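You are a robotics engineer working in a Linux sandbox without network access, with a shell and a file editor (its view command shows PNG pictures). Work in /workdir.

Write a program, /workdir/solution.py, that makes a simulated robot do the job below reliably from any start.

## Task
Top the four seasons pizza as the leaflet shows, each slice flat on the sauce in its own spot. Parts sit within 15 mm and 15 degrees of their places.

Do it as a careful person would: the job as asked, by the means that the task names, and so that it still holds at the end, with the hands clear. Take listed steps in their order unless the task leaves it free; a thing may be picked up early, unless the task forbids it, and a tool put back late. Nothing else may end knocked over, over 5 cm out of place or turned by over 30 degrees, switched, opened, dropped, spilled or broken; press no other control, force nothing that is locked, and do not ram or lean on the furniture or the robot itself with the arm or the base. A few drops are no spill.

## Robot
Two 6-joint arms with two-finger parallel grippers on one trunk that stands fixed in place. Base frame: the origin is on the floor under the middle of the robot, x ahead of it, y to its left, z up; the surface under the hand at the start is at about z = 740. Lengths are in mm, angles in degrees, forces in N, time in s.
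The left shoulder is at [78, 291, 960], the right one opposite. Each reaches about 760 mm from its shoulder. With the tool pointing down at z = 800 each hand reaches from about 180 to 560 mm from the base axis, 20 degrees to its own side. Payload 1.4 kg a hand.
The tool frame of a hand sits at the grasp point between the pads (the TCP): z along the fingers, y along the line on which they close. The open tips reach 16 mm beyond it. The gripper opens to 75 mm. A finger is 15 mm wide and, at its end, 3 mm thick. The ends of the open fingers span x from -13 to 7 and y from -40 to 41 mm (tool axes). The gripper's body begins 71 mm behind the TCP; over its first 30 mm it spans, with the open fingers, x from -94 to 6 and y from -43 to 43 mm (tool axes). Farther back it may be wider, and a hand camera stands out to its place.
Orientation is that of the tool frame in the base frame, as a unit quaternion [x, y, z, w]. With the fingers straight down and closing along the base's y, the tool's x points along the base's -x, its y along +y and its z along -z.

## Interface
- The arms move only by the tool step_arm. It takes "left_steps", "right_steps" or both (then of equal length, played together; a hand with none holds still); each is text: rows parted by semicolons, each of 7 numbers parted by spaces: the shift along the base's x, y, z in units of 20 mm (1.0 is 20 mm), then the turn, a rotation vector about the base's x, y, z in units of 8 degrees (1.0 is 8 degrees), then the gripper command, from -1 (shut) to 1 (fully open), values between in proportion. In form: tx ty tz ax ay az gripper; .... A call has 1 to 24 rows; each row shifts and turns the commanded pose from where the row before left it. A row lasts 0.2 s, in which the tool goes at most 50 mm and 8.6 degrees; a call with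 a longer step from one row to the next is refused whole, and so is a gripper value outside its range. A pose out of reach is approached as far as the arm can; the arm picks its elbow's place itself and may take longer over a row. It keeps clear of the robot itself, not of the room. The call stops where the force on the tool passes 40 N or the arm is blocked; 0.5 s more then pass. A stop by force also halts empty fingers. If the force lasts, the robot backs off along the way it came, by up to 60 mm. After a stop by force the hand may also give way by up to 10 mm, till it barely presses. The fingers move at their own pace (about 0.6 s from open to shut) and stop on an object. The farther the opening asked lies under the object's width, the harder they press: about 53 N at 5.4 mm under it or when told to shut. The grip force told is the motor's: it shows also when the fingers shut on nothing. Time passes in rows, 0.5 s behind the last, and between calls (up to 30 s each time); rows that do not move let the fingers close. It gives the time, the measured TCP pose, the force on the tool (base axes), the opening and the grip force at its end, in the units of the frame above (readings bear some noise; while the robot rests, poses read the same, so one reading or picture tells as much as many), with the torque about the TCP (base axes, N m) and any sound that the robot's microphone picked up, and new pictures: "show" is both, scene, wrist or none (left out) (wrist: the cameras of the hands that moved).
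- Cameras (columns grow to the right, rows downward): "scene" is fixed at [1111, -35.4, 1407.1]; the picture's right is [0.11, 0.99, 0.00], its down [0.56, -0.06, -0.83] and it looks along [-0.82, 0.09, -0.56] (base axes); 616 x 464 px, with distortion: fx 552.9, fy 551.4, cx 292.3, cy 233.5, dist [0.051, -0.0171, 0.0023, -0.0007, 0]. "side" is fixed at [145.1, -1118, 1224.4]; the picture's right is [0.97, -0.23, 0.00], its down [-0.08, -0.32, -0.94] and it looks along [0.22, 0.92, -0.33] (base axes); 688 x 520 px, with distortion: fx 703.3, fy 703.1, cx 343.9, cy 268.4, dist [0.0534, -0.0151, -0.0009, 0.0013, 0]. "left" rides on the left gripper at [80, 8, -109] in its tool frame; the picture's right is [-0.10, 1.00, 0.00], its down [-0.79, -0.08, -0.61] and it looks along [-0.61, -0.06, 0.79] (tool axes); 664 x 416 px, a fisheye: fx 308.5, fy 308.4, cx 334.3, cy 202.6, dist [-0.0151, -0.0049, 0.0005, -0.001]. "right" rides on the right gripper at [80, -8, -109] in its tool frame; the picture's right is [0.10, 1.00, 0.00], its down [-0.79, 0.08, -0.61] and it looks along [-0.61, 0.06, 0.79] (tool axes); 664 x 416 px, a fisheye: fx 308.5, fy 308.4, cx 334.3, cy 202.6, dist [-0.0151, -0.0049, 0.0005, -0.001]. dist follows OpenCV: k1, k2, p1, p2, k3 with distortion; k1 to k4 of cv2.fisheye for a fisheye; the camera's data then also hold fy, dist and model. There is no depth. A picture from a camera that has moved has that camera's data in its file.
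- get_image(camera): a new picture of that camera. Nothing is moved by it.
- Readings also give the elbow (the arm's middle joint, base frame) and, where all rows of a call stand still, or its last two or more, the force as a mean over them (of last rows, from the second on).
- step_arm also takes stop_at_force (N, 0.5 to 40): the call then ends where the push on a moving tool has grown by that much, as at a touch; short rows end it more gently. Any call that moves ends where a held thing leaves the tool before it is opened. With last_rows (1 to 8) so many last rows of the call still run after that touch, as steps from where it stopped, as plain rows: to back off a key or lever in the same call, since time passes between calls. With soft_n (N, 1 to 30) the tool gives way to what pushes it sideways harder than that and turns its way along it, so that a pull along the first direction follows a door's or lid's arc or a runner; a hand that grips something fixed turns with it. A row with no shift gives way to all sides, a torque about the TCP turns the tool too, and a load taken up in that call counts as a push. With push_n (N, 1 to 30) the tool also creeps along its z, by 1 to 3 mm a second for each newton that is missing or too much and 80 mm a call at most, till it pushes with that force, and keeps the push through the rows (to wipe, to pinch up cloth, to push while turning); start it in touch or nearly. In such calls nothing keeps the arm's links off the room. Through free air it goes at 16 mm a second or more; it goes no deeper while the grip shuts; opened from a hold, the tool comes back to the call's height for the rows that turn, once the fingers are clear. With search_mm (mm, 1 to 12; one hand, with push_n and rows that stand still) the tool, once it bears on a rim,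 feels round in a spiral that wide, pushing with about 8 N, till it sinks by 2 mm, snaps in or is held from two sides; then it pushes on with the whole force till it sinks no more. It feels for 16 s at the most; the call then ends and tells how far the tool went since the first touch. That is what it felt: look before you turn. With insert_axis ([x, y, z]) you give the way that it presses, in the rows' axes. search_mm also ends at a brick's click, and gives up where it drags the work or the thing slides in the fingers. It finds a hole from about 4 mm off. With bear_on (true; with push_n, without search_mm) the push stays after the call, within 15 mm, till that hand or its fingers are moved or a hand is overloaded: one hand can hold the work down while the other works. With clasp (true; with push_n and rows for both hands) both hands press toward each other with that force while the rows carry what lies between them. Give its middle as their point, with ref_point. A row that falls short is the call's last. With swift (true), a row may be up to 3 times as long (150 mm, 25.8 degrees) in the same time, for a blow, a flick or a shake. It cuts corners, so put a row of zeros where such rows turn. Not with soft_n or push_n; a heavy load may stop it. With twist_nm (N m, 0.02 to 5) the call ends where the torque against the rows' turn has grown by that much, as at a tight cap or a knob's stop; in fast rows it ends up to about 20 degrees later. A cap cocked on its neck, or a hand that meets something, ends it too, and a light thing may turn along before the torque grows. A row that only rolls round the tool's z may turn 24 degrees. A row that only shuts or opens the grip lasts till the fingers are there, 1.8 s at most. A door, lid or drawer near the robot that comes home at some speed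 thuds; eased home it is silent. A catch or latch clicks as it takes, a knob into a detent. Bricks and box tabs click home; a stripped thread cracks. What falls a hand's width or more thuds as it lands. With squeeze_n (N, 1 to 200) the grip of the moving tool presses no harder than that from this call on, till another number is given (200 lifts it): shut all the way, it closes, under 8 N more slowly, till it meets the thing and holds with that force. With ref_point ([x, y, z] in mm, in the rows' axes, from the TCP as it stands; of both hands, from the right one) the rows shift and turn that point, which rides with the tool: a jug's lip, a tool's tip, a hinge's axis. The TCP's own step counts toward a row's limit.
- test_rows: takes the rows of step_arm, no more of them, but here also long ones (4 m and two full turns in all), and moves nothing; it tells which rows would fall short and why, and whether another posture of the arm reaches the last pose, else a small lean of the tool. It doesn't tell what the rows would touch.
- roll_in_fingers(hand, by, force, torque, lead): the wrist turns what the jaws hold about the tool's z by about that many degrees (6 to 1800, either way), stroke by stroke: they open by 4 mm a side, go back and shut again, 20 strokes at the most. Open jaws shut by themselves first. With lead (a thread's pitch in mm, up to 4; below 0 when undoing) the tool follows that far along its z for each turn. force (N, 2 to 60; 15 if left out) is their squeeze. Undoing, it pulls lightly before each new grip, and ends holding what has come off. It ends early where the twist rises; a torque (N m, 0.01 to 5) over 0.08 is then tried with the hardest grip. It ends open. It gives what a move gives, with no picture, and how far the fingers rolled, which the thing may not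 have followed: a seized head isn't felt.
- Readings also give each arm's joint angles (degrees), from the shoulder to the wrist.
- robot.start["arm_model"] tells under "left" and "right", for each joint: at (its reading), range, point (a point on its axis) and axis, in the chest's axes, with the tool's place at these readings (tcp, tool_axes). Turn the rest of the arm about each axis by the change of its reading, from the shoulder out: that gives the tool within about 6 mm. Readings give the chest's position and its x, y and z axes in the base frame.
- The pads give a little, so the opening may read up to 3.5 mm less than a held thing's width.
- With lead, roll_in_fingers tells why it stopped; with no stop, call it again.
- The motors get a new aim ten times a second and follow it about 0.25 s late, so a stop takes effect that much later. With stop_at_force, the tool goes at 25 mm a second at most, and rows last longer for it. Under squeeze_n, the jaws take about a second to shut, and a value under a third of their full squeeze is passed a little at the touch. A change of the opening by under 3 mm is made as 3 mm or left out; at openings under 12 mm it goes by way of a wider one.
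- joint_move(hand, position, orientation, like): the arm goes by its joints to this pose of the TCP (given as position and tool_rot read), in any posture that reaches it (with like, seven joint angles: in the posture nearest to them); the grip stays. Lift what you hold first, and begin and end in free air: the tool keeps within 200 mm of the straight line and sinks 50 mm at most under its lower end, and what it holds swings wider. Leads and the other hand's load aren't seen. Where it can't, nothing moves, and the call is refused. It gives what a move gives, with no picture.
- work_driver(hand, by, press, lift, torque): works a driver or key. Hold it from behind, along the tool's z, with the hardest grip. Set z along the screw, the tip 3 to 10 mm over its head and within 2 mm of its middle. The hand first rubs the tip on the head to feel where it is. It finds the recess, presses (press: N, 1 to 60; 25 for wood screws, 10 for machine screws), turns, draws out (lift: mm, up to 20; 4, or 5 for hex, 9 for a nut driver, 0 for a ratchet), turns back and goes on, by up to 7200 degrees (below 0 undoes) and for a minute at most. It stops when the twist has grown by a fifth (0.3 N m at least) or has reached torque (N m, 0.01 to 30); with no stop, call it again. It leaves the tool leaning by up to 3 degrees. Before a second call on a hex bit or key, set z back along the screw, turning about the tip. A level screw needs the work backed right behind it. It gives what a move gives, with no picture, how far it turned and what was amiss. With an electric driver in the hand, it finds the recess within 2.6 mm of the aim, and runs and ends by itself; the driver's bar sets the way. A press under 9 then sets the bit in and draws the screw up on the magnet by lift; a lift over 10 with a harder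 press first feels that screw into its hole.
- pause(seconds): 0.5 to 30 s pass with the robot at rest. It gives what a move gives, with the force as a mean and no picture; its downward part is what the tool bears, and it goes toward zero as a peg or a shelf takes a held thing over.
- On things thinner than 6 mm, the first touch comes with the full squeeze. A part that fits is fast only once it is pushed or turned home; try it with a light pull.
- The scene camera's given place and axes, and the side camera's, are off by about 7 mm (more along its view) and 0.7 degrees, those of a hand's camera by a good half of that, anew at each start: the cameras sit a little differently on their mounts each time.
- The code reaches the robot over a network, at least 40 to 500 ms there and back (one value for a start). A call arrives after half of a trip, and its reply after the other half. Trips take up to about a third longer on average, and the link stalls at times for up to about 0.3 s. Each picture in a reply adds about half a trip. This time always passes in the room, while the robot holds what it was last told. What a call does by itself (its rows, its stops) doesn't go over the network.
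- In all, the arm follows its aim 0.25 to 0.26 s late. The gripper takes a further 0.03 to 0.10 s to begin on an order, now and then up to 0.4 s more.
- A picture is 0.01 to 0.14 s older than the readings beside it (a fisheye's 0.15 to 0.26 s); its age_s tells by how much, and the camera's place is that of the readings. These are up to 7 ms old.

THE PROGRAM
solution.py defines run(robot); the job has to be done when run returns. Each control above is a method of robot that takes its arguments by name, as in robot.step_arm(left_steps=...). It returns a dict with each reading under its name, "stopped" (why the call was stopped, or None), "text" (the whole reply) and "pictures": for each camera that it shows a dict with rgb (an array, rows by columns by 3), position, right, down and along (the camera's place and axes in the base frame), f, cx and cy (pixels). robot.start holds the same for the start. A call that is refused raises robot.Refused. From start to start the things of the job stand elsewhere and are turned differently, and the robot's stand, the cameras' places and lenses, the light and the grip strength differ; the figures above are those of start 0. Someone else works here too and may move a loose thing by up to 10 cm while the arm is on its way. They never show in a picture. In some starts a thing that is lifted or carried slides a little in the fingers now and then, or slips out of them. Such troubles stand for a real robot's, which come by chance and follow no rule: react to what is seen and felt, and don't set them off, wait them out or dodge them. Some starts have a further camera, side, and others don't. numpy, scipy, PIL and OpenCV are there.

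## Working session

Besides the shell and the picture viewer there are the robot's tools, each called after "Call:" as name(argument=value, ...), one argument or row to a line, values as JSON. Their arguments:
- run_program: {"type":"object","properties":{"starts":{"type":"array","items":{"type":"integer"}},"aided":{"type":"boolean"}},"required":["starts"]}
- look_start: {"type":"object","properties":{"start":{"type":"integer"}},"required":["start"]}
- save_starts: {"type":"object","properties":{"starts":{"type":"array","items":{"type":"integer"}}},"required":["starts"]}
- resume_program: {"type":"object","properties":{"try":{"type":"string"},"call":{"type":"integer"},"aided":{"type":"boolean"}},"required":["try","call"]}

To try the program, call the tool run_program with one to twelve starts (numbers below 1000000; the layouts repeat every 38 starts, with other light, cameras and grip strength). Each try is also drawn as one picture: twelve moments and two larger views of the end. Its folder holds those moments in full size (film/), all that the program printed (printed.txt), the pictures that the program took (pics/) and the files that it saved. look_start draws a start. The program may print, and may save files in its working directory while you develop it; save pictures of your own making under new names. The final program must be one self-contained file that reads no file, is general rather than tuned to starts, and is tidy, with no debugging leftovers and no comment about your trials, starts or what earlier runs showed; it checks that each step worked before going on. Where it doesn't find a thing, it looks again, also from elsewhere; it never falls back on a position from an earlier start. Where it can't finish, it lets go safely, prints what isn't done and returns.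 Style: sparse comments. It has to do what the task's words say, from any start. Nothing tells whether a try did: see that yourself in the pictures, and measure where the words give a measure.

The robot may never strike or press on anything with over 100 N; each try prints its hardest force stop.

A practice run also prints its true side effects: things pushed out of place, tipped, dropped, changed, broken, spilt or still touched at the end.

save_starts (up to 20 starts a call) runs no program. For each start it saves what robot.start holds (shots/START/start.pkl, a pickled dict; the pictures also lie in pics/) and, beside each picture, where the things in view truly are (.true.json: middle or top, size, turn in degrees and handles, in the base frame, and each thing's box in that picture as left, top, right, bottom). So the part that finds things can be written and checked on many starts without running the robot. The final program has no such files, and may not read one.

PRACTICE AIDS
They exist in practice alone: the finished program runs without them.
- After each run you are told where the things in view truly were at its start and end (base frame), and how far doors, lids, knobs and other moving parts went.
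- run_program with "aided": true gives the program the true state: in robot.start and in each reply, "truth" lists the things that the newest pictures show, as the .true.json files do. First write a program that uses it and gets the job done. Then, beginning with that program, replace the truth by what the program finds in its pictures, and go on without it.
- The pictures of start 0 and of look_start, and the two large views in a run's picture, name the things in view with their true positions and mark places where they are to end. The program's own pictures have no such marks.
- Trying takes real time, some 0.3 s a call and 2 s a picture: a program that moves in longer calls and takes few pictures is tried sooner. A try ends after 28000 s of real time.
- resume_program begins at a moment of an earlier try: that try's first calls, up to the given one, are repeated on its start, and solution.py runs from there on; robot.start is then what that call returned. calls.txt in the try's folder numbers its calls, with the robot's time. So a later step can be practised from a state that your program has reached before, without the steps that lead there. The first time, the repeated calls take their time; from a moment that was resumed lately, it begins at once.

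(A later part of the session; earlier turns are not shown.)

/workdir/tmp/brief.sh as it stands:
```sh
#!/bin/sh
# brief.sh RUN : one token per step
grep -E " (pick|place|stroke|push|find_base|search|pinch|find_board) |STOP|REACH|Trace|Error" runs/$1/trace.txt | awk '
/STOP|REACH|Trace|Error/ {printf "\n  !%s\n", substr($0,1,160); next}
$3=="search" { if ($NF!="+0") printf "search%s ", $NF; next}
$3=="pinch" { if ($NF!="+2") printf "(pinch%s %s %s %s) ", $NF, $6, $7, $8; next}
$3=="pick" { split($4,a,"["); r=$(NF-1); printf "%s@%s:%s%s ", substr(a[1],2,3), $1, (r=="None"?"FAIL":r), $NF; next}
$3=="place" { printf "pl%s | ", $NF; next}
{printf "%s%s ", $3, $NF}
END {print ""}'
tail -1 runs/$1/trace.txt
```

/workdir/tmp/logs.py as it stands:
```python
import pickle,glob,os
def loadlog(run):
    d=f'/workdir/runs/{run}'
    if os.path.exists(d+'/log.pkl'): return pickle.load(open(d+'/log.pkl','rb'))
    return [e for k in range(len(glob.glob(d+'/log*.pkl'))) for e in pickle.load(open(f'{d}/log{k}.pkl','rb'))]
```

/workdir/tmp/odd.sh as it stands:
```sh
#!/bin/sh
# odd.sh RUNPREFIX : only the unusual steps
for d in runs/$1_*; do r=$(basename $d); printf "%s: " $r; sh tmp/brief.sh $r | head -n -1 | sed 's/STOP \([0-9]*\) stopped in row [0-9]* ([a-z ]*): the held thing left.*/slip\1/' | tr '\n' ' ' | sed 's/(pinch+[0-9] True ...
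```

```bash
cd /workdir; rm -rf src_032; cp -r src src_032; sh tmp/odd.sh 032; sh tmp/brief.sh 032_start330377; cat tmp/rel.py
```

```text
032_start155439: find_base+7 find_board+4 ! slip18 s s s s . . . (pinch+21 True w37.1 F1.9) tom@136:L+28 pl+15 | . . . . . . . . . . push+8 find_base+3 
032_start159447: search+10 find_base+13 find_board+4 s s s s s . . . . . . . . . . . . . . 
032_start18446: search+17 find_base+20 find_board+4 ! slip31 s ! slip46 s s s . . . . . . . . . . . . . . 
032_start223624: search+10 find_base+17 find_board+4 s s s . . . . . . . . . . . . . . 
032_start290264: find_base+7 find_board+4 s s . . . . . . . . . . . . . . 
032_start32648: find_base+7 find_board+4 s s ! slip50 s s s . . . . . (pinch+13 True w34.0 F1.2) . . . . . (pinch+13 True w16.5 F1.6) . . . . push+8 find_base+3 
032_start330377: search+17 find_base+20 find_board+13 ! slip41 s . . tom@89:FAIL+12 . ! REACH 129 [('left hand out of reach, approached as far as the arm can', "row 20 (row 20: the arm would meet the robot's body; short by 15.0 mm and 1.0 degree ! REACH 135 [('left hand out of reach, approached as far as the arm can', "row 4 (row 4: the arm would meet the robot's body; short by 4.0 mm and 0.0 degrees)" tom@129:FAIL+10 ! REACH 139 [('left hand out of reach, approached as far as the arm can', "row 6 (row 6: the arm would meet the robot's body; short by 1.0 mm and 7.0 degrees)" ! REACH 142 [('left hand out of reach, approached as far as the arm can', "row 2 (row 2: the arm would meet the robot's body; short by 0.0 mm and 5.0 degrees)" ! REACH 145 [('left hand out of reach, approached as far as the arm can', "row 2 (row 2: the arm would meet the robot's body; short by 0.0 mm and 5.0 degrees)" ! REACH 148 [('left hand out of reach, approached as far as the arm can', "row 2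 (row 2: the arm would meet the robot's body; short by 2.0 mm and 5.0 degrees)" tom@139:FAIL+12 ! REACH 151 [('left hand out of reach, approached as far as the arm can', "row 2 (row 2: the arm would meet the robot's body; short by 1.0 mm and 5.0 degrees)" ! REACH 154 [('left hand out of reach, approached as far as the arm can', "row 2 (row 2: the arm would meet the robot's body; short by 0.0 mm and 5.0 degrees)" ! REACH 157 [('left hand out of reach, approached as far as the arm can', "row 2 (row 2: the arm would meet the robot's body; short by 0.0 mm and 5.0 degrees)" ! REACH 160 [('left hand out of reach, approached as far as the arm can', "row 2 (row 2: the arm would meet the robot's body; short by 4.0 mm and 5.0 degrees)" tom@151:FAIL+12 ! REACH 163 [('left hand out of reach, approached as far as the arm can', "row 2 (row 2: the arm would meet the robot's body; short by 0.0 mm and 5.0 degrees)" ! REACH 166 [('left hand out of reach, approached as far as the arm can', "row 2 (row 2: the arm would meet the robot's body; short by 0.0 mm and 5.0 degrees)" ! REACH 169 [('left hand out of reach, approached as far as the arm can', "row 2 (row 2: the arm would meet the robot's body; short by 1.0 mm and 5.0 degrees)" ! REACH 172 [('left hand out of reach, approached as far as the arm can', "row 2 (row 2: the arm would meet the robot's body; short by 2.0 mm and 5.0 degrees)" tom@163:FAIL+12 ! REACH 175 [('left hand out of reach, approached as far as the arm can', "row 2 (row 2: the arm would meet the robot's body; short by 0.0 mm and 5.0 degrees)" ! REACH 178 [('left hand out of reach, approached as far as the arm can', "row 2 (row 2: the arm would meet the robot's body; short by 0.0 mm and 5.0 degrees)" ! REACH 181 [('left hand out of reach, approached as far as the arm can',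 "row 2 (row 2: the arm would meet the robot's body; short by 0.0 mm and 5.0 degrees)" ! REACH 184 [('left hand out of reach, approached as far as the arm can', "row 2 (row 2: the arm would meet the robot's body; short by 1.0 mm and 5.0 degrees)" tom@175:FAIL+12 ! REACH 191 [('left hand out of reach, approached as far as the arm can', "row 1 (row 1: the arm would meet the robot's body; short by 6.0 mm and 0.0 degrees)" tom@187:FAIL+8 ! REACH 195 [('left hand out of reach, approached as far as the arm can', "row 6 (row 6: the arm would meet the robot's body; short by 1.0 mm and 5.0 degrees)" ! REACH 198 [('left hand out of reach, approached as far as the arm can', "row 2 (row 2: the arm would meet the robot's body; short by 0.0 mm and 5.0 degrees)" ! REACH 201 [('left hand out of reach, approached as far as the arm can', "row 2 (row 2: the arm would meet the robot's body; short by 1.0 mm and 5.0 degrees)" ! REACH 204 [('left hand out of reach, approached as far as the arm can', "row 2 (row 2: the arm would meet the robot's body; short by 3.0 mm and 5.0 degrees)" tom@195:FAIL+12 ! REACH 207 [('left hand out of reach, approached as far as the arm can', "row 2 (row 2: the arm would meet the robot's body; short by 1.0 mm and 4.0 degrees)" ! REACH 210 [('left hand out of reach, approached as far as the arm can', "row 2 (row 2: the arm would meet the robot's body; short by 1.0 mm and 4.0 degrees)" . . . . . . . (pinch+13 True w16.4 F1.1) . . . . 
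032_start98029: find_base+7 find_board+4 s s s . . . . . . . . . . . . . . 
search+17 find_base+20 find_board+13 
  !   STOP 41 stopped in row 3 (left hand): the held thing left the tool; the commanded pose is now the measured one
stroke+10 find_base+4 moz@48:R+8 pl+10 | search+4 tom@70:L+8 pl+11 | tom@89:FAIL+12 tom@101:L+8 pl+11 | search+9 
  !   REACH 129 [('left hand out of reach, approached as far as the arm can', "row 20 (row 20: the arm would meet the robot's body; short by 15.0 mm and 1.0 degree

  !   REACH 135 [('left hand out of reach, approached as far as the arm can', "row 4 (row 4: the arm would meet the robot's body; short by 4.0 mm and 0.0 degrees)"
tom@129:FAIL+10 
  !   REACH 139 [('left hand out of reach, approached as far as the arm can', "row 6 (row 6: the arm would meet the robot's body; short by 1.0 mm and 7.0 degrees)"

  !   REACH 142 [('left hand out of reach, approached as far as the arm can', "row 2 (row 2: the arm would meet the robot's body; short by 0.0 mm and 5.0 degrees)"

  !   REACH 145 [('left hand out of reach, approached as far as the arm can', "row 2 (row 2: the arm would meet the robot's body; short by 0.0 mm and 5.0 degrees)"

  !   REACH 148 [('left hand out of reach, approached as far as the arm can', "row 2 (row 2: the arm would meet the robot's body; short by 2.0 mm and 5.0 degrees)"
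tom@139:FAIL+12 
  !   REACH 151 [('left hand out of reach, approached as far as the arm can', "row 2 (row 2: the arm would meet the robot's body; short by 1.0 mm and 5.0 degrees)"

  !   REACH 154 [('left hand out of reach, approached as far as the arm can', "row 2 (row 2: the arm would meet the robot's body; short by 0.0 mm and 5.0 degrees)"

  !   REACH 157 [('left hand out of reach, approached as far as the arm can', "row 2 (row 2: the arm would meet the robot's body; short by 0.0 mm and 5.0 degrees)"

  !   REACH 160 [('left hand out of reach, approached as far as the arm can', "row 2 (row 2: the arm would meet the robot's body; short by 4.0 mm and 5.0 degrees)"
tom@151:FAIL+12 
  !   REACH 163 [('left hand out of reach, approached as far as the arm can', "row 2 (row 2: the arm would meet the robot's body; short by 0.0 mm and 5.0 degrees)"

  !   REACH 166 [('left hand out of reach, approached as far as the arm can', "row 2 (row 2: the arm would meet the robot's body; short by 0.0 mm and 5.0 degrees)"

  !   REACH 169 [('left hand out of reach, approached as far as the arm can', "row 2 (row 2: the arm would meet the robot's body; short by 1.0 mm and 5.0 degrees)"

  !   REACH 172 [('left hand out of reach, approached as far as the arm can', "row 2 (row 2: the arm would meet the robot's body; short by 2.0 mm and 5.0 degrees)"
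tom@163:FAIL+12 
  !   REACH 175 [('left hand out of reach, approached as far as the arm can', "row 2 (row 2: the arm would meet the robot's body; short by 0.0 mm and 5.0 degrees)"

  !   REACH 178 [('left hand out of reach, approached as far as the arm can', "row 2 (row 2: the arm would meet the robot's body; short by 0.0 mm and 5.0 degrees)"

  !   REACH 181 [('left hand out of reach, approached as far as the arm can', "row 2 (row 2: the arm would meet the robot's body; short by 0.0 mm and 5.0 degrees)"

  !   REACH 184 [('left hand out of reach, approached as far as the arm can', "row 2 (row 2: the arm would meet the robot's body; short by 1.0 mm and 5.0 degrees)"
tom@175:FAIL+12 
  !   REACH 191 [('left hand out of reach, approached as far as the arm can', "row 1 (row 1: the arm would meet the robot's body; short by 6.0 mm and 0.0 degrees)"
tom@187:FAIL+8 
  !   REACH 195 [('left hand out of reach, approached as far as the arm can', "row 6 (row 6: the arm would meet the robot's body; short by 1.0 mm and 5.0 degrees)"

  !   REACH 198 [('left hand out of reach, approached as far as the arm can', "row 2 (row 2: the arm would meet the robot's body; short by 0.0 mm and 5.0 degrees)"

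  !   REACH 201 [('left hand out of reach, approached as far as the arm can', "row 2 (row 2: the arm would meet the robot's body; short by 1.0 mm and 5.0 degrees)"

  !   REACH 204 [('left hand out of reach, approached as far as the arm can', "row 2 (row 2: the arm would meet the robot's body; short by 3.0 mm and 5.0 degrees)"
tom@195:FAIL+12 
  !   REACH 207 [('left hand out of reach, approached as far as the arm can', "row 2 (row 2: the arm would meet the robot's body; short by 1.0 mm and 4.0 degrees)"

  !   REACH 210 [('left hand out of reach, approached as far as the arm can', "row 2 (row 2: the arm would meet the robot's body; short by 1.0 mm and 4.0 degrees)"
tom@207:L+15 pl+9 | mus@231:L+8 pl+8 | mus@247:L+9 pl+8 | (pinch+3 True w33.5 F1.1) mus@264:R+12 pl+10 | cou@286:R+8 pl+9 | cou@303:R+8 pl+8 | search+9 (pinch+3 True w35.3 F1.1) cou@328:R+9 pl+11 | (pinch+13 True w16.4 F1.1) oli@348:R+22 pl+9 | oli@379:R+8 pl+10 | oli@397:R+8 pl+8 | (pinch+8 True w17.3 F1.0) oli@413:R+14 pl+8 | 
OK 2 4 3 1 11/-1 2/1 3/0 2 1 1 3 1 1 2 yaw -92
"""rel.py RUN a b: true toppings in the leaflet frame, printed when changed"""
import sys; sys.path.insert(0,'tmp')
from logs import loadlog
exec(''.join(open(f'src/{f}.py').read() for f in('a_geom','b_arm','c_view','d_shapes')))
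L=loadlog(sys.argv[1]); last=None
for i in range(int(sys.argv[2]),min(int(sys.argv[3]),len(L))):
    T=L[i][2].get('truth') or []; b=[t for t in T if t['name']=='pizza base']
    if not b: continue
    b=b[0]; out=[]
    for shape,places in LEAFLET:
        c=[t for t in T if shape.name in t['name']]
        for p in places:
            if not c: continue
            R=[turned(np.subtract(t['centre'][:2],b['centre'][:2]),-b['yaw']-90)-polar(*p) for t in c]; k=np.argmin(norm(np.array(R))); t=c[k]
            out.append('%s%.0f,%.0f'%(shape.name[:2],*R[k])+('z%d'%(t['foot_top_z'][0]-760) if abs(t['foot_top_z'][0]-760)>1 else '')+('t%d'%t['tilt'] if t['tilt']>2 else '') if norm(R[k])<40 else '-')
    bo=[t['centre'][:2] for t in T if 'board' in t['name']]
    s='%s y%d t%d '%(np.int32(b['centre']).tolist(),b['yaw'],b['tilt'])+' '.join(out)
    if s!=last: print(i,s,bo)
    last=s
```

```bash
cd /workdir && ls && wc -l src/* && cat build.sh
```

```text
__pycache__
build.sh
pics
runs
shots
solution.py
src
src_016
src_019
src_023
src_025
src_026
src_028
src_030
src_032
start0
tmp
   89 src/a_geom.py
   82 src/b_arm.py
  185 src/c_view.py
  387 src/d_shapes.py
  296 src/e_world.py
  277 src/f_hand.py
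  467 src/g_job.py
   74 src/z_dev.py
 1857 total
#!/bin/sh
# ./build.sh [dev]
cd /workdir; cat src/a_geom.py src/b_arm.py src/c_view.py src/d_shapes.py src/e_world.py src/f_hand.py src/g_job.py > solution.py
[ -n "$1" ] && cat src/z_dev.py >> solution.py
[ -n "$2" ] && cat "$2" >> solution.py
python3 -m py_compile solution.py && wc -l solution.py
```

```bash
cd /workdir && cat src/g_job.py
```

```text
TURNS = np.arange(-180, 180, 10.0)
PITCHES = (14, 20, 26, 31, 36, 40, 43, 46)
# Pitches to pick and to place at. Next to the trunk only an upright hand has room.
TRANSFERS = [(pitch, pitch) for pitch in PITCHES] + [(0, 0), (0, 14), (0, 26), (-12, 14)]
MARGINS = [(9, 0), (6, 10), (4, 30), (2, 70)]  # to the joints' limits, and the cost of each
# Rounds of stances from which a hand sees its side of the table: x, outward y, z and pitch.
LOOKOUTS = [[(420, 300, 860, 8), (580, 300, 850, 26), (270, 300, 860, -14), (340, 420, 845, 0)],
            [(540, 420, 845, 18), (580, 140, 845, 26), (460, 200, 845, 14), (300, 140, 850, 0), (250, 440, 850, -18)],
            [(x, y, 830, (x - 340) / 7) for y in (440, 300, 160, 20) for x in (240, 320, 410, 500, 580)]]


def crowding(gap, wanted):
    return np.maximum(wanted - gap, 0) ** 2


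class Grip:
    """A slice between the pads, with the hand turned by `turn` against it."""

    def __init__(self, shape, turn):
        outline = turned(shape.footprint, -turn)
        across = outline[:, 1]
        along = sum(outline[abs(across - end) < 0.5, 0].mean() for end in (across.min(), across.max()))
        self.turn, self.width = turn, np.ptp(across)
        self.middle = turned(np.array([along, across.min() + across.max()]) / 2, turn)

    def fingers(self, play):
        """Points of the fingertips in the slice's frame, opened by `play` a side."""
        points = [[x, side * (self.width / 2 + y)] for x in (-10, -4, 3, 10)
                  for y in (0, play + 3.5) for side in (1, -1)]
        return self.middle + turned(points, self.turn)

    def stance(self, xy, yaw, z, pitch):
        return np.r_[xy + turned(self.middle, yaw), z, yaw + self.turn, pitch]


class Spot:
    """A place of the leaflet, which goes with the base."""

    def __init__(self, world, shape, offset):
        self.world, self.shape, self.offset = world, shape, offset

    @property
    def yaw(self):
        return self.world.base.yaw + LEAFLET_UP

    @property
    def xy(self):
        return self.world.base.xy + turned(self.offset, self.yaw)

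    def holds(self, thing):
        flat = thing.floor < self.world.base.pose[0][2] + 3.5 and thing.pose[1][2, 2] > np.cos(np.radians(9))
        upright = thing.shape is not MUSHROOM or abs(wrap(thing.yaw - self.yaw)) < 10
        return thing.shape is self.shape and norm(thing.xy - self.xy) < 11 and flat and upright

    def blocked_by(self, thing):
        return thing.distance(self.xy) < self.shape.radius - 8

    def filled(self):
        return self.world.base is not None and any(map(self.holds, self.world.things))


class Job:
    def __init__(self, robot):
        self.world = World()
        self.hands = [Hand(robot, side, self.world) for side in ("left", "right")]
        self.spots = [Spot(self.world, shape, polar(*place)) for shape, places in LEAFLET for place in places]
        self.busy = list(self.hands)
        self.slippery = []  # bearings on the base at which the crust slipped

    def use(self, hand):
        """Parks the other hand out of the way."""
        for other in self.busy:
            if other is not hand:
                other.travel(np.array([300, 420 * other.outward, 900, 0, 0]))
        self.busy = [hand]
        return hand

    def nearest_hands(self, xy):
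        return sorted(self.hands, key=lambda hand: norm(xy - hand.arm.foot[:2]) - 60 * (hand in self.busy))

    def open_spots(self):
        return [spot for spot in self.spots if not spot.filled()]

    def spot_for(self, thing):
        """The first open spot of a slice's kind on which no other lies."""
        others = [other for other in self.spare(self.world.toppings()) if other is not thing]
        free = [spot for spot in self.open_spots()
                if spot.shape is thing.shape and not any(map(spot.blocked_by, others))]
        return min(free, key=lambda spot: not spot.blocked_by(thing), default=None)

    def spare(self, things):
        return [thing for thing in things if not any(spot.holds(thing) for spot in self.spots)]

    def look_from(self, hand, *stance):
        stance = np.array(stance, float)
        if not hand.reaches(stance):
            return False
        hand.opening = 75
        self.use(hand).travel(stance)
        hand.look()
        return True

    def search(self, hands, found):
        """Looks over the table, ever more closely, till `found` says so."""
        for places in LOOKOUTS:
            for hand in hands:
                for x, y, z, pitch in places:
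                    if found():
                        return True
                    y *= hand.outward
                    self.look_from(hand, x, y, z, hand.heading(np.array([x, y])) / 2, pitch)
        return bool(found())

    def look_at_base(self, hand, xy, slant=0):
        """A picture of the whole base from above."""
        yaw = hand.heading(xy) + slant
        return any(self.look_from(hand, *xy - polar(back, yaw), z, yaw, pitch) for back, z, pitch
                   in ((55, 865, 10), (70, 855, 14), (90, 850, 20), (110, 845, 26), (140, 845, 32)))

    def find_base(self, near=None):
        """Takes the base's pose afresh, from close by."""
        world = self.world
        for slant in (0, 0, 30, -30):
            if near is None:
                if not self.search(self.hands, lambda: world.base):
                    return False
                near = world.base.xy
            world.forget_base()
            for hand in self.nearest_hands(near):
                if not world.base:
                    self.look_at_base(hand, near, slant)
            if world.base and norm(world.base.xy - near) < 45:
                return True
            near = world.base.xy if world.base else None
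        return world.base is not None

    def find_board(self):
        """Looks with the idle hand too, then all round the base for as long as that hides the board."""
        middle, hands = self.world.base.xy, sorted(self.hands, key=lambda hand: hand in self.busy)
        self.look_at_base(hands[0], middle)
        for hand, side in itertools.product(hands, (0, -90, 90, 180)):
            if not self.world.all_of(BOARD):
                self.look_at_base(hand, middle + polar(70, side))

    def seat(self, spots=()):
        """Where the base is to lie: the middle of its board, as nearly as the reach to the spots allows."""
        middle = (self.world.all_of(BOARD) or [self.world.base])[0].xy
        places = middle + square(120, 3).reshape(-1, 2)
        reach = [norm(places + spot.offset - self.hands[spot.shape not in (TOMATO, MUSHROOM)].arm.foot[:2])
                 for spot in spots]
        return places[(norm(places - middle) + 10 * (np.max(reach, axis=0, initial=625) - 625)).argmin()]

    def plan_stroke(self, seat):
        """The best way to slide the base by its crust: a hand and its stances.

        Drawn sideways by the crust, the base turns about a point beyond its middle.
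        """
        base, pivot = self.world.base, 80
        to_turn = wrap(-LEAFLET_UP - base.yaw)
        side, turn, pull = np.mgrid[0:360:10, -50:51:2.5, -50:101:4].reshape(3, -1)

        def middle(part, i=slice(None)):
            half = side[i] + part * turn[i] / 2
            swing = 2 * pivot * np.sin(np.radians(part * turn[i] / 2))
            return base.xy + polar(part * pull[i], half) + polar(swing, half + 90)

        def amiss(part):
            off = norm(middle(part) - seat)
            return abs(to_turn - part * turn) + 0.6 * off + 3 * np.maximum(off - 40, 0)

        cost = amiss(1) + 0.05 * np.maximum(-pull, 0)
        cost += sum(20 * (abs(wrap(side - base.yaw - slipped)) < 25) for slipped in self.slippery)
        best = np.ravel([np.flatnonzero(side == one)[np.argsort(cost[side == one])[[0, 30, 120]]]
                         for one in np.unique(side)])
        plans = []
        for i in best[(amiss(1) < amiss(0) - 3)[best]]:
            parts = np.linspace(0, 1, 4)
            path = middle(parts, i) + polar(115, side[i] + parts * turn[i])
            z = placed(base.pose, lifted(polar(105, side[i] - base.yaw), 0))[2] + 1.5
            inner = base.xy + polar(96, side[i] + np.array([-5, 0, 5]))
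            if self.world.room(inner, z, base).min() < 4 or path[:, 0].max() > seat[0] + 140:
                continue
            for hand in self.hands:
                yaws = side[i] + parts * turn[i] + 90
                yaws += 180 * (abs(wrap(yaws.mean() - hand.heading(path.mean(0)))) > 90)
                plans += [(cost[i] + 0.5 * pitch + 2 * (hand not in self.busy), hand,
                           np.c_[lifted(path, z), yaws, [pitch] * 4]) for pitch in PITCHES[:5]]
        for _, hand, stances in sorted(plans, key=lambda plan: plan[0]):
            if all(map(hand.reaches, stances[[0, 3, 1]])):
                return hand, stances
        return None

    def stroke(self, hand, stances):
        """Pinches the crust and slides the base. Gives where its middle should now be."""
        base = self.world.base
        before = base.pose[0]
        hand.opening = 38
        self.use(hand).travel(at_height(stances[0], stances[0, 2] + 22))
        hand.open(38)
        hand.look()
        if base not in self.world.things or norm(base.pose[0] - before) > 12:
            return base.xy
        stances = stances + np.r_[base.pose[0] - before - 6 * UP, 0, 0]  # bearing lightly on the sauce
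        end, held = base.xy, False
        if (hand.shift(at_height(stances[0], stances[0, 2] + 10), 2) < 5
                and hand.move(stances[0], pace=15, again=True) and 9 < hand.shut() < 25):
            held = hand.move(*stances[1:], pace=20) and hand.tow(15)
            end = hand.stance[:2] + turned(base.xy - stances[0, :2], hand.stance[3] - stances[0, 3])
        if not held:
            self.slippery.append(bearing(stances[0, :2] - base.xy) - base.yaw)
        hand.open(32)
        hand.rise()
        return end

    def push(self, seat):
        """Eases the base along from behind, which leaves toppings at rest. False if no hand can."""
        base = self.world.base
        way = bearing(seat - base.xy)
        path = lifted([base.xy - polar(140, way), seat - polar(127, way)], BOARD_TOP + 6)
        for pitch, hand in itertools.product((26, 20, 14, 31, 36, 0), self.nearest_hands(path[1, :2])):
            yaw = way + 180 * (abs(wrap(way - hand.heading(path[0, :2]))) > 90)
            start, end = np.c_[path, [[yaw, pitch]] * 2]
            if hand.reaches(start) and hand.reaches(end):
                hand.opening = 75
                self.use(hand).travel(at_height(start, CLEAR))
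                if hand.shift(start, 2) < 4 and hand.move(end, pace=4) and hand.tow(4):
                    hand.move(end - np.r_[polar(10, way), 0, 0, 0], pace=10)
                hand.rise()
                return True
        return False

    def seat_base(self):
        """Slides and turns the base till it lies on its board the way up that the leaflet shows."""
        world, spots = self.world, self.open_spots()
        for _ in range(20):
            if not world.base:
                return
            seat = self.seat(spots)
            there = norm(world.base.xy - seat) < 9
            if world.toppings():
                if there or not self.push(seat):
                    return
                self.find_base(seat)
            else:
                plan = not (there and abs(wrap(world.base.yaw + LEAFLET_UP)) < 5) and self.plan_stroke(seat)
                if not plan:
                    return
                self.find_base(self.stroke(*plan))

    def seated(self):
        base = self.world.base
        return base and norm(base.xy - self.seat()) < 12 and abs(wrap(base.yaw + LEAFLET_UP)) < 13

    def pick_costs(self, thing, grips):
        points = thing.xy + turned([grip.fingers(4) for grip in grips], thing.yaw)
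        room = self.world.room(points, thing.floor + 3, thing).min(-1)
        widths = np.array([grip.width for grip in grips])
        cost = crowding(room, 5) + 1000 * (widths > widths.min() + 1.8)
        if thing not in self.world.toppings():
            rims = [thing.room_to_rims(points, view, pose[0]).min(-1) for view, pose in thing.sightings]
            cost += np.mean(crowding(np.array(rims), 5), axis=0) if rims else 0
        cost += (30 * polar(1, TURNS + thing.yaw + 90) @ thing.pose[1][:2, 2]) ** 2
        for yaw in thing.failed_yaws:
            cost += 40 * (abs(wrap(2 * (TURNS + thing.yaw - yaw))) < 50)
        return cost

    def place_costs(self, spot, grips, without=None):
        """For each grip: how crowded the best place round the spot is, and that place."""
        shifts = square(6, 1).reshape(-1, 2)
        aim = spot.xy + 0.03 * (self.seat() - self.world.base.xy)  # toppings lag when the base is pushed
        places = aim + shifts[norm(shifts) < 6.1]
        outline = places[:, None] + turned(spot.shape.footprint, spot.yaw)
        cost = 2 * crowding(self.world.room(outline, SAUCE + 3, without).min(-1), 4.5)
        cost += 0.35 * norm(places - aim) ** 2
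        for other in self.spots:
            if other is not spot and norm(other.xy - spot.xy) < 65 and not other.filled():
                cost += 0.5 * crowding(other.shape.distance(turned(outline - other.xy, -other.yaw)).min(-1), 6)
        best = np.argsort(cost)[:40]
        fingers = places[best, None] + turned([grip.fingers(2) for grip in grips], spot.yaw)[:, None]
        cost = cost[best] + crowding(self.world.room(fingers, SAUCE + 3, without).min(-1), 4)
        return cost.min(1), places[best[cost.argmin(1)]]

    def plan_transfer(self, thing, spot, hands):
        """The hand, pitch and grip that best take a slice to a spot."""
        grips = [Grip(thing.shape, turn) for turn in TURNS]
        picking, placing = self.pick_costs(thing, grips), self.place_costs(spot, grips, thing)[0]
        twist = abs(wrap(TURNS[:, None] - TURNS)) * (thing.shape is MUSHROOM)
        plans = []
        for hand in hands:
            strain = [(wrap(TURNS + at.yaw - hand.heading(at.xy)) / 40) ** 2 for at in (thing, spot)]
            if norm(hand.stance[:2] - thing.xy) < 25:
                strain[0] += 5 * (abs(wrap(TURNS + thing.yaw - hand.stance[3])) > 6)
            cost = (picking + strain[0])[:, None] + placing + strain[1] + np.where(twist > 0, 300 + 5 * twist, 0)
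            pairs = np.argwhere((cost < 1000) & (strain[0] < 12)[:, None] & (strain[1] < 7))
            for (first, last), (margin, risk) in itertools.product(TRANSFERS, MARGINS):
                risk += 0.6 * abs(first - 14) + 3 * max(first - 40, 0) + last - first
                plans += [(cost[i, j] + risk, hand, first, last, margin, i, j) for i, j in pairs]

        @functools.cache
        def reaches(hand, pitch, margin, i, at):
            z = thing.floor if at is thing else SAUCE
            return hand.reaches(grips[i].stance(at.xy, at.yaw, z + 3, pitch), margin)

        for _, hand, first, last, margin, i, j in sorted(plans, key=lambda plan: plan[0]):
            if reaches(hand, first, margin, i, thing) and reaches(hand, last, margin, j, spot):
                return hand, first, grips[i]
        return None

    def hover(self, thing, spot):
        """Brings a hand over a slice and looks at it. Gives the hand, pitch and grip, or None."""
        hands, hand = self.nearest_hands(thing.xy), None
        for count in range(4):
            plan = self.plan_transfer(thing, spot, hands)
            if not plan:
                break
            _, pitch, grip = plan
            stance = grip.stance(thing.xy, thing.yaw, max(thing.pose[0][2] + 18, SAUCE + 16), pitch)
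            if hand and thing.seen_in(hand.view) and (count > 2 or norm(hand.unwound(stance) - hand.stance) < 18):
                return plan
            hand = self.use(plan[0])
            hands, hand.opening = [hand], grip.width + 9
            hand.travel(stance)
            hand.look()
            if not self.world.base or thing not in self.spare(self.world.slices()):
                return None
        if hand:
            thing.failed_yaws.append(hand.stance[3])
        else:
            self.world.forget(thing)
        return None

    def pick(self, thing, spot):
        """Takes up a slice. Gives the hand that holds it, or None."""
        plan = self.hover(thing, spot)
        if not plan:
            return None
        hand, pitch, grip = plan
        stance = grip.stance(thing.xy, thing.yaw, thing.floor + 4 - abs(pitch - 14) / 25, pitch)
        hand.open(grip.width + 9)
        thing.failed_yaws.append(stance[3])
        if (hand.shift(at_height(stance, thing.pose[0][2] + 4), 2) < 4 and hand.shift(stance) < 3
                and hand.pinch(grip.width)):
            t, R = joined(inverted(hand.pose()), thing.pose)
            t[1] = turned(-grip.middle, -grip.turn)[1]
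            if hand.rise() and hand.holds():
                hand.held, hand.hold, hand.origin = thing, (t, R), stance
                self.world.forget(thing)
                return hand
        hand.open(grip.width + 9)
        hand.rise()
        hand.look()
        return None

    def landing(self, hand, spot):
        """The stance that stands the held slice in its spot, or None if there is no way."""
        base, shape, level = self.world.base, hand.held.shape, hand.origin[4]
        in_hand = -bearing((attitude(0, level) @ hand.hold[1])[:, 0])
        twists = np.array([0, -4, 4, -8, 8]) if shape is MUSHROOM else TURNS
        turns = twists + (in_hand if shape is MUSHROOM else hand.stance[3] - spot.yaw)
        costs, places = self.place_costs(spot, [Grip(shape, turn) for turn in turns])
        costs += (wrap(spot.yaw + turns - hand.heading(spot.xy)) / 40) ** 2
        if shape is MUSHROOM:
            costs += 3 * twists ** 2
        elif norm(hand.stance[:2] - spot.xy) < 25:
            costs += 5 * (twists != 0)
        pitches = [level] + [pitch for pitch in PITCHES if 0 < pitch - level <= 26]
        plans = [(cost + risk + 3 * (pitch - level) + 5 * (pitch != hand.stance[4]), i, pitch, margin - 1)
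                 for i, cost in enumerate(costs) for pitch in pitches for margin, risk in MARGINS]
        for _, i, pitch, margin in sorted(plans):
            stance = np.r_[0, 0, 0, spot.yaw + turns[i], pitch]
            pose = joined(tool_pose(stance), hand.hold)
            lowest = placed(pose, lifted(shape.footprint, -shape.height))[:, 2].min()
            sauce = placed(base.pose, lifted(turned(places[i] - base.xy, -base.yaw), 0))[2]
            height = np.clip(-lowest - SINK / 2, 1, 8 + (pitch - level) / 4)
            stance[:3] = *places[i] - placed(pose, -shape.height * UP)[:2], sauce + height
            if hand.reaches(stance, margin):
                return hand.unwound(stance)
        return None

    def let_go(self, hand):
        thing, hand.held = hand.held, None
        thing.pose = joined(hand.pose(), hand.hold)
        hand.open(hand.width + 6.5)
        hand.rise(pace=15)
        return thing

    def place(self, hand, spot):
        """Carries the held slice to a spot and lets it go there, else puts it back."""
        world, shape = self.world, hand.held.shape
        looked = False
        for _ in range(5):
            stance = self.landing(hand, spot) if world.base and hand.holds() else None
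            if stance is None:
                break
            above = at_height(stance, stance[2] + 16)
            if not looked or norm(above - hand.stance) > 8:
                looked = hand.travel(above) and hand.holds()
                if looked:
                    hand.look()
                    spot = world.base and self.spot_for(hand.held)
                    if not spot:
                        break
                continue
            off = norm(step_between(hand.pose(), tool_pose(above))[:2])
            looked = (off < 1.2 or hand.shift(above, 1.2) < 4) and hand.holds() and hand.shift(stance) < 6
            if looked:
                thing = self.let_go(hand)
                foot, top = placed(thing.pose, -shape.height * UP), world.base.pose[0][2] - SINK + shape.height
                world.lay(shape, (lifted(foot[:2], top), spin(UP * np.radians(thing.yaw))))
                hand.look()
                return
        if hand.holds():
            hand.travel(at_height(hand.origin, hand.origin[2] + 16))
            hand.shift(at_height(hand.origin, hand.origin[2] + 1))
        self.let_go(hand)
        hand.opening = 75
        hand.move(at_height(hand.stance, 835))
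        hand.look()

    def next_slice(self):
        """The slice to move next: one that lies in the way of the leaflet's next step, else one for it."""
        world, shape = self.world, self.open_spots()[0].shape
        spots = [spot for spot in self.open_spots() if spot.shape is shape]
        strays = [thing for thing in self.spare(world.toppings())
                  if thing.shape is shape or any(spot.blocked_by(thing) for spot in spots)]
        for thing in sorted(strays, key=lambda thing: -thing.floor):
            if self.spot_for(thing):
                return thing
        hands = self.hands if shape in (TOMATO, MUSHROOM) else self.hands[::-1]
        self.search(hands, lambda: not world.base or spots[0].filled() or self.spare(world.all_of(shape)))
        return min(self.spare(world.all_of(shape)) if world.base else [], default=None,
                   key=lambda thing: norm(thing.xy - spots[0].xy) + 300 * len(thing.failed_yaws))

    def work(self):
        world = self.world
        for _ in range(36):
            if not world.base:
                for board in world.all_of(BOARD):
                    world.forget(board)
                if not self.find_base():
                    return
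                self.find_board()
                self.seat_base()
            elif self.open_spots():
                first, thing = self.open_spots()[0], self.next_slice()
                spot = thing and self.spot_for(thing)
                hand = spot and self.pick(thing, spot)
                if hand:
                    self.place(hand, spot)
                elif world.base and not spot and not first.filled():
                    return
            else:
                self.look_at_base(self.nearest_hands(world.base.xy)[0], world.base.xy)
                if not self.open_spots() and not self.seated():
                    self.seat_base()
                if not self.open_spots():
                    return


def run(robot):
    job = Job(robot)
    job.work()
    job.use(None)
    missing = [BASE.name] * (not job.seated()) + [spot.shape.name for spot in job.open_spots()]
    print("Not done: " + ", ".join(missing) if missing else "The pizza is topped.")
```

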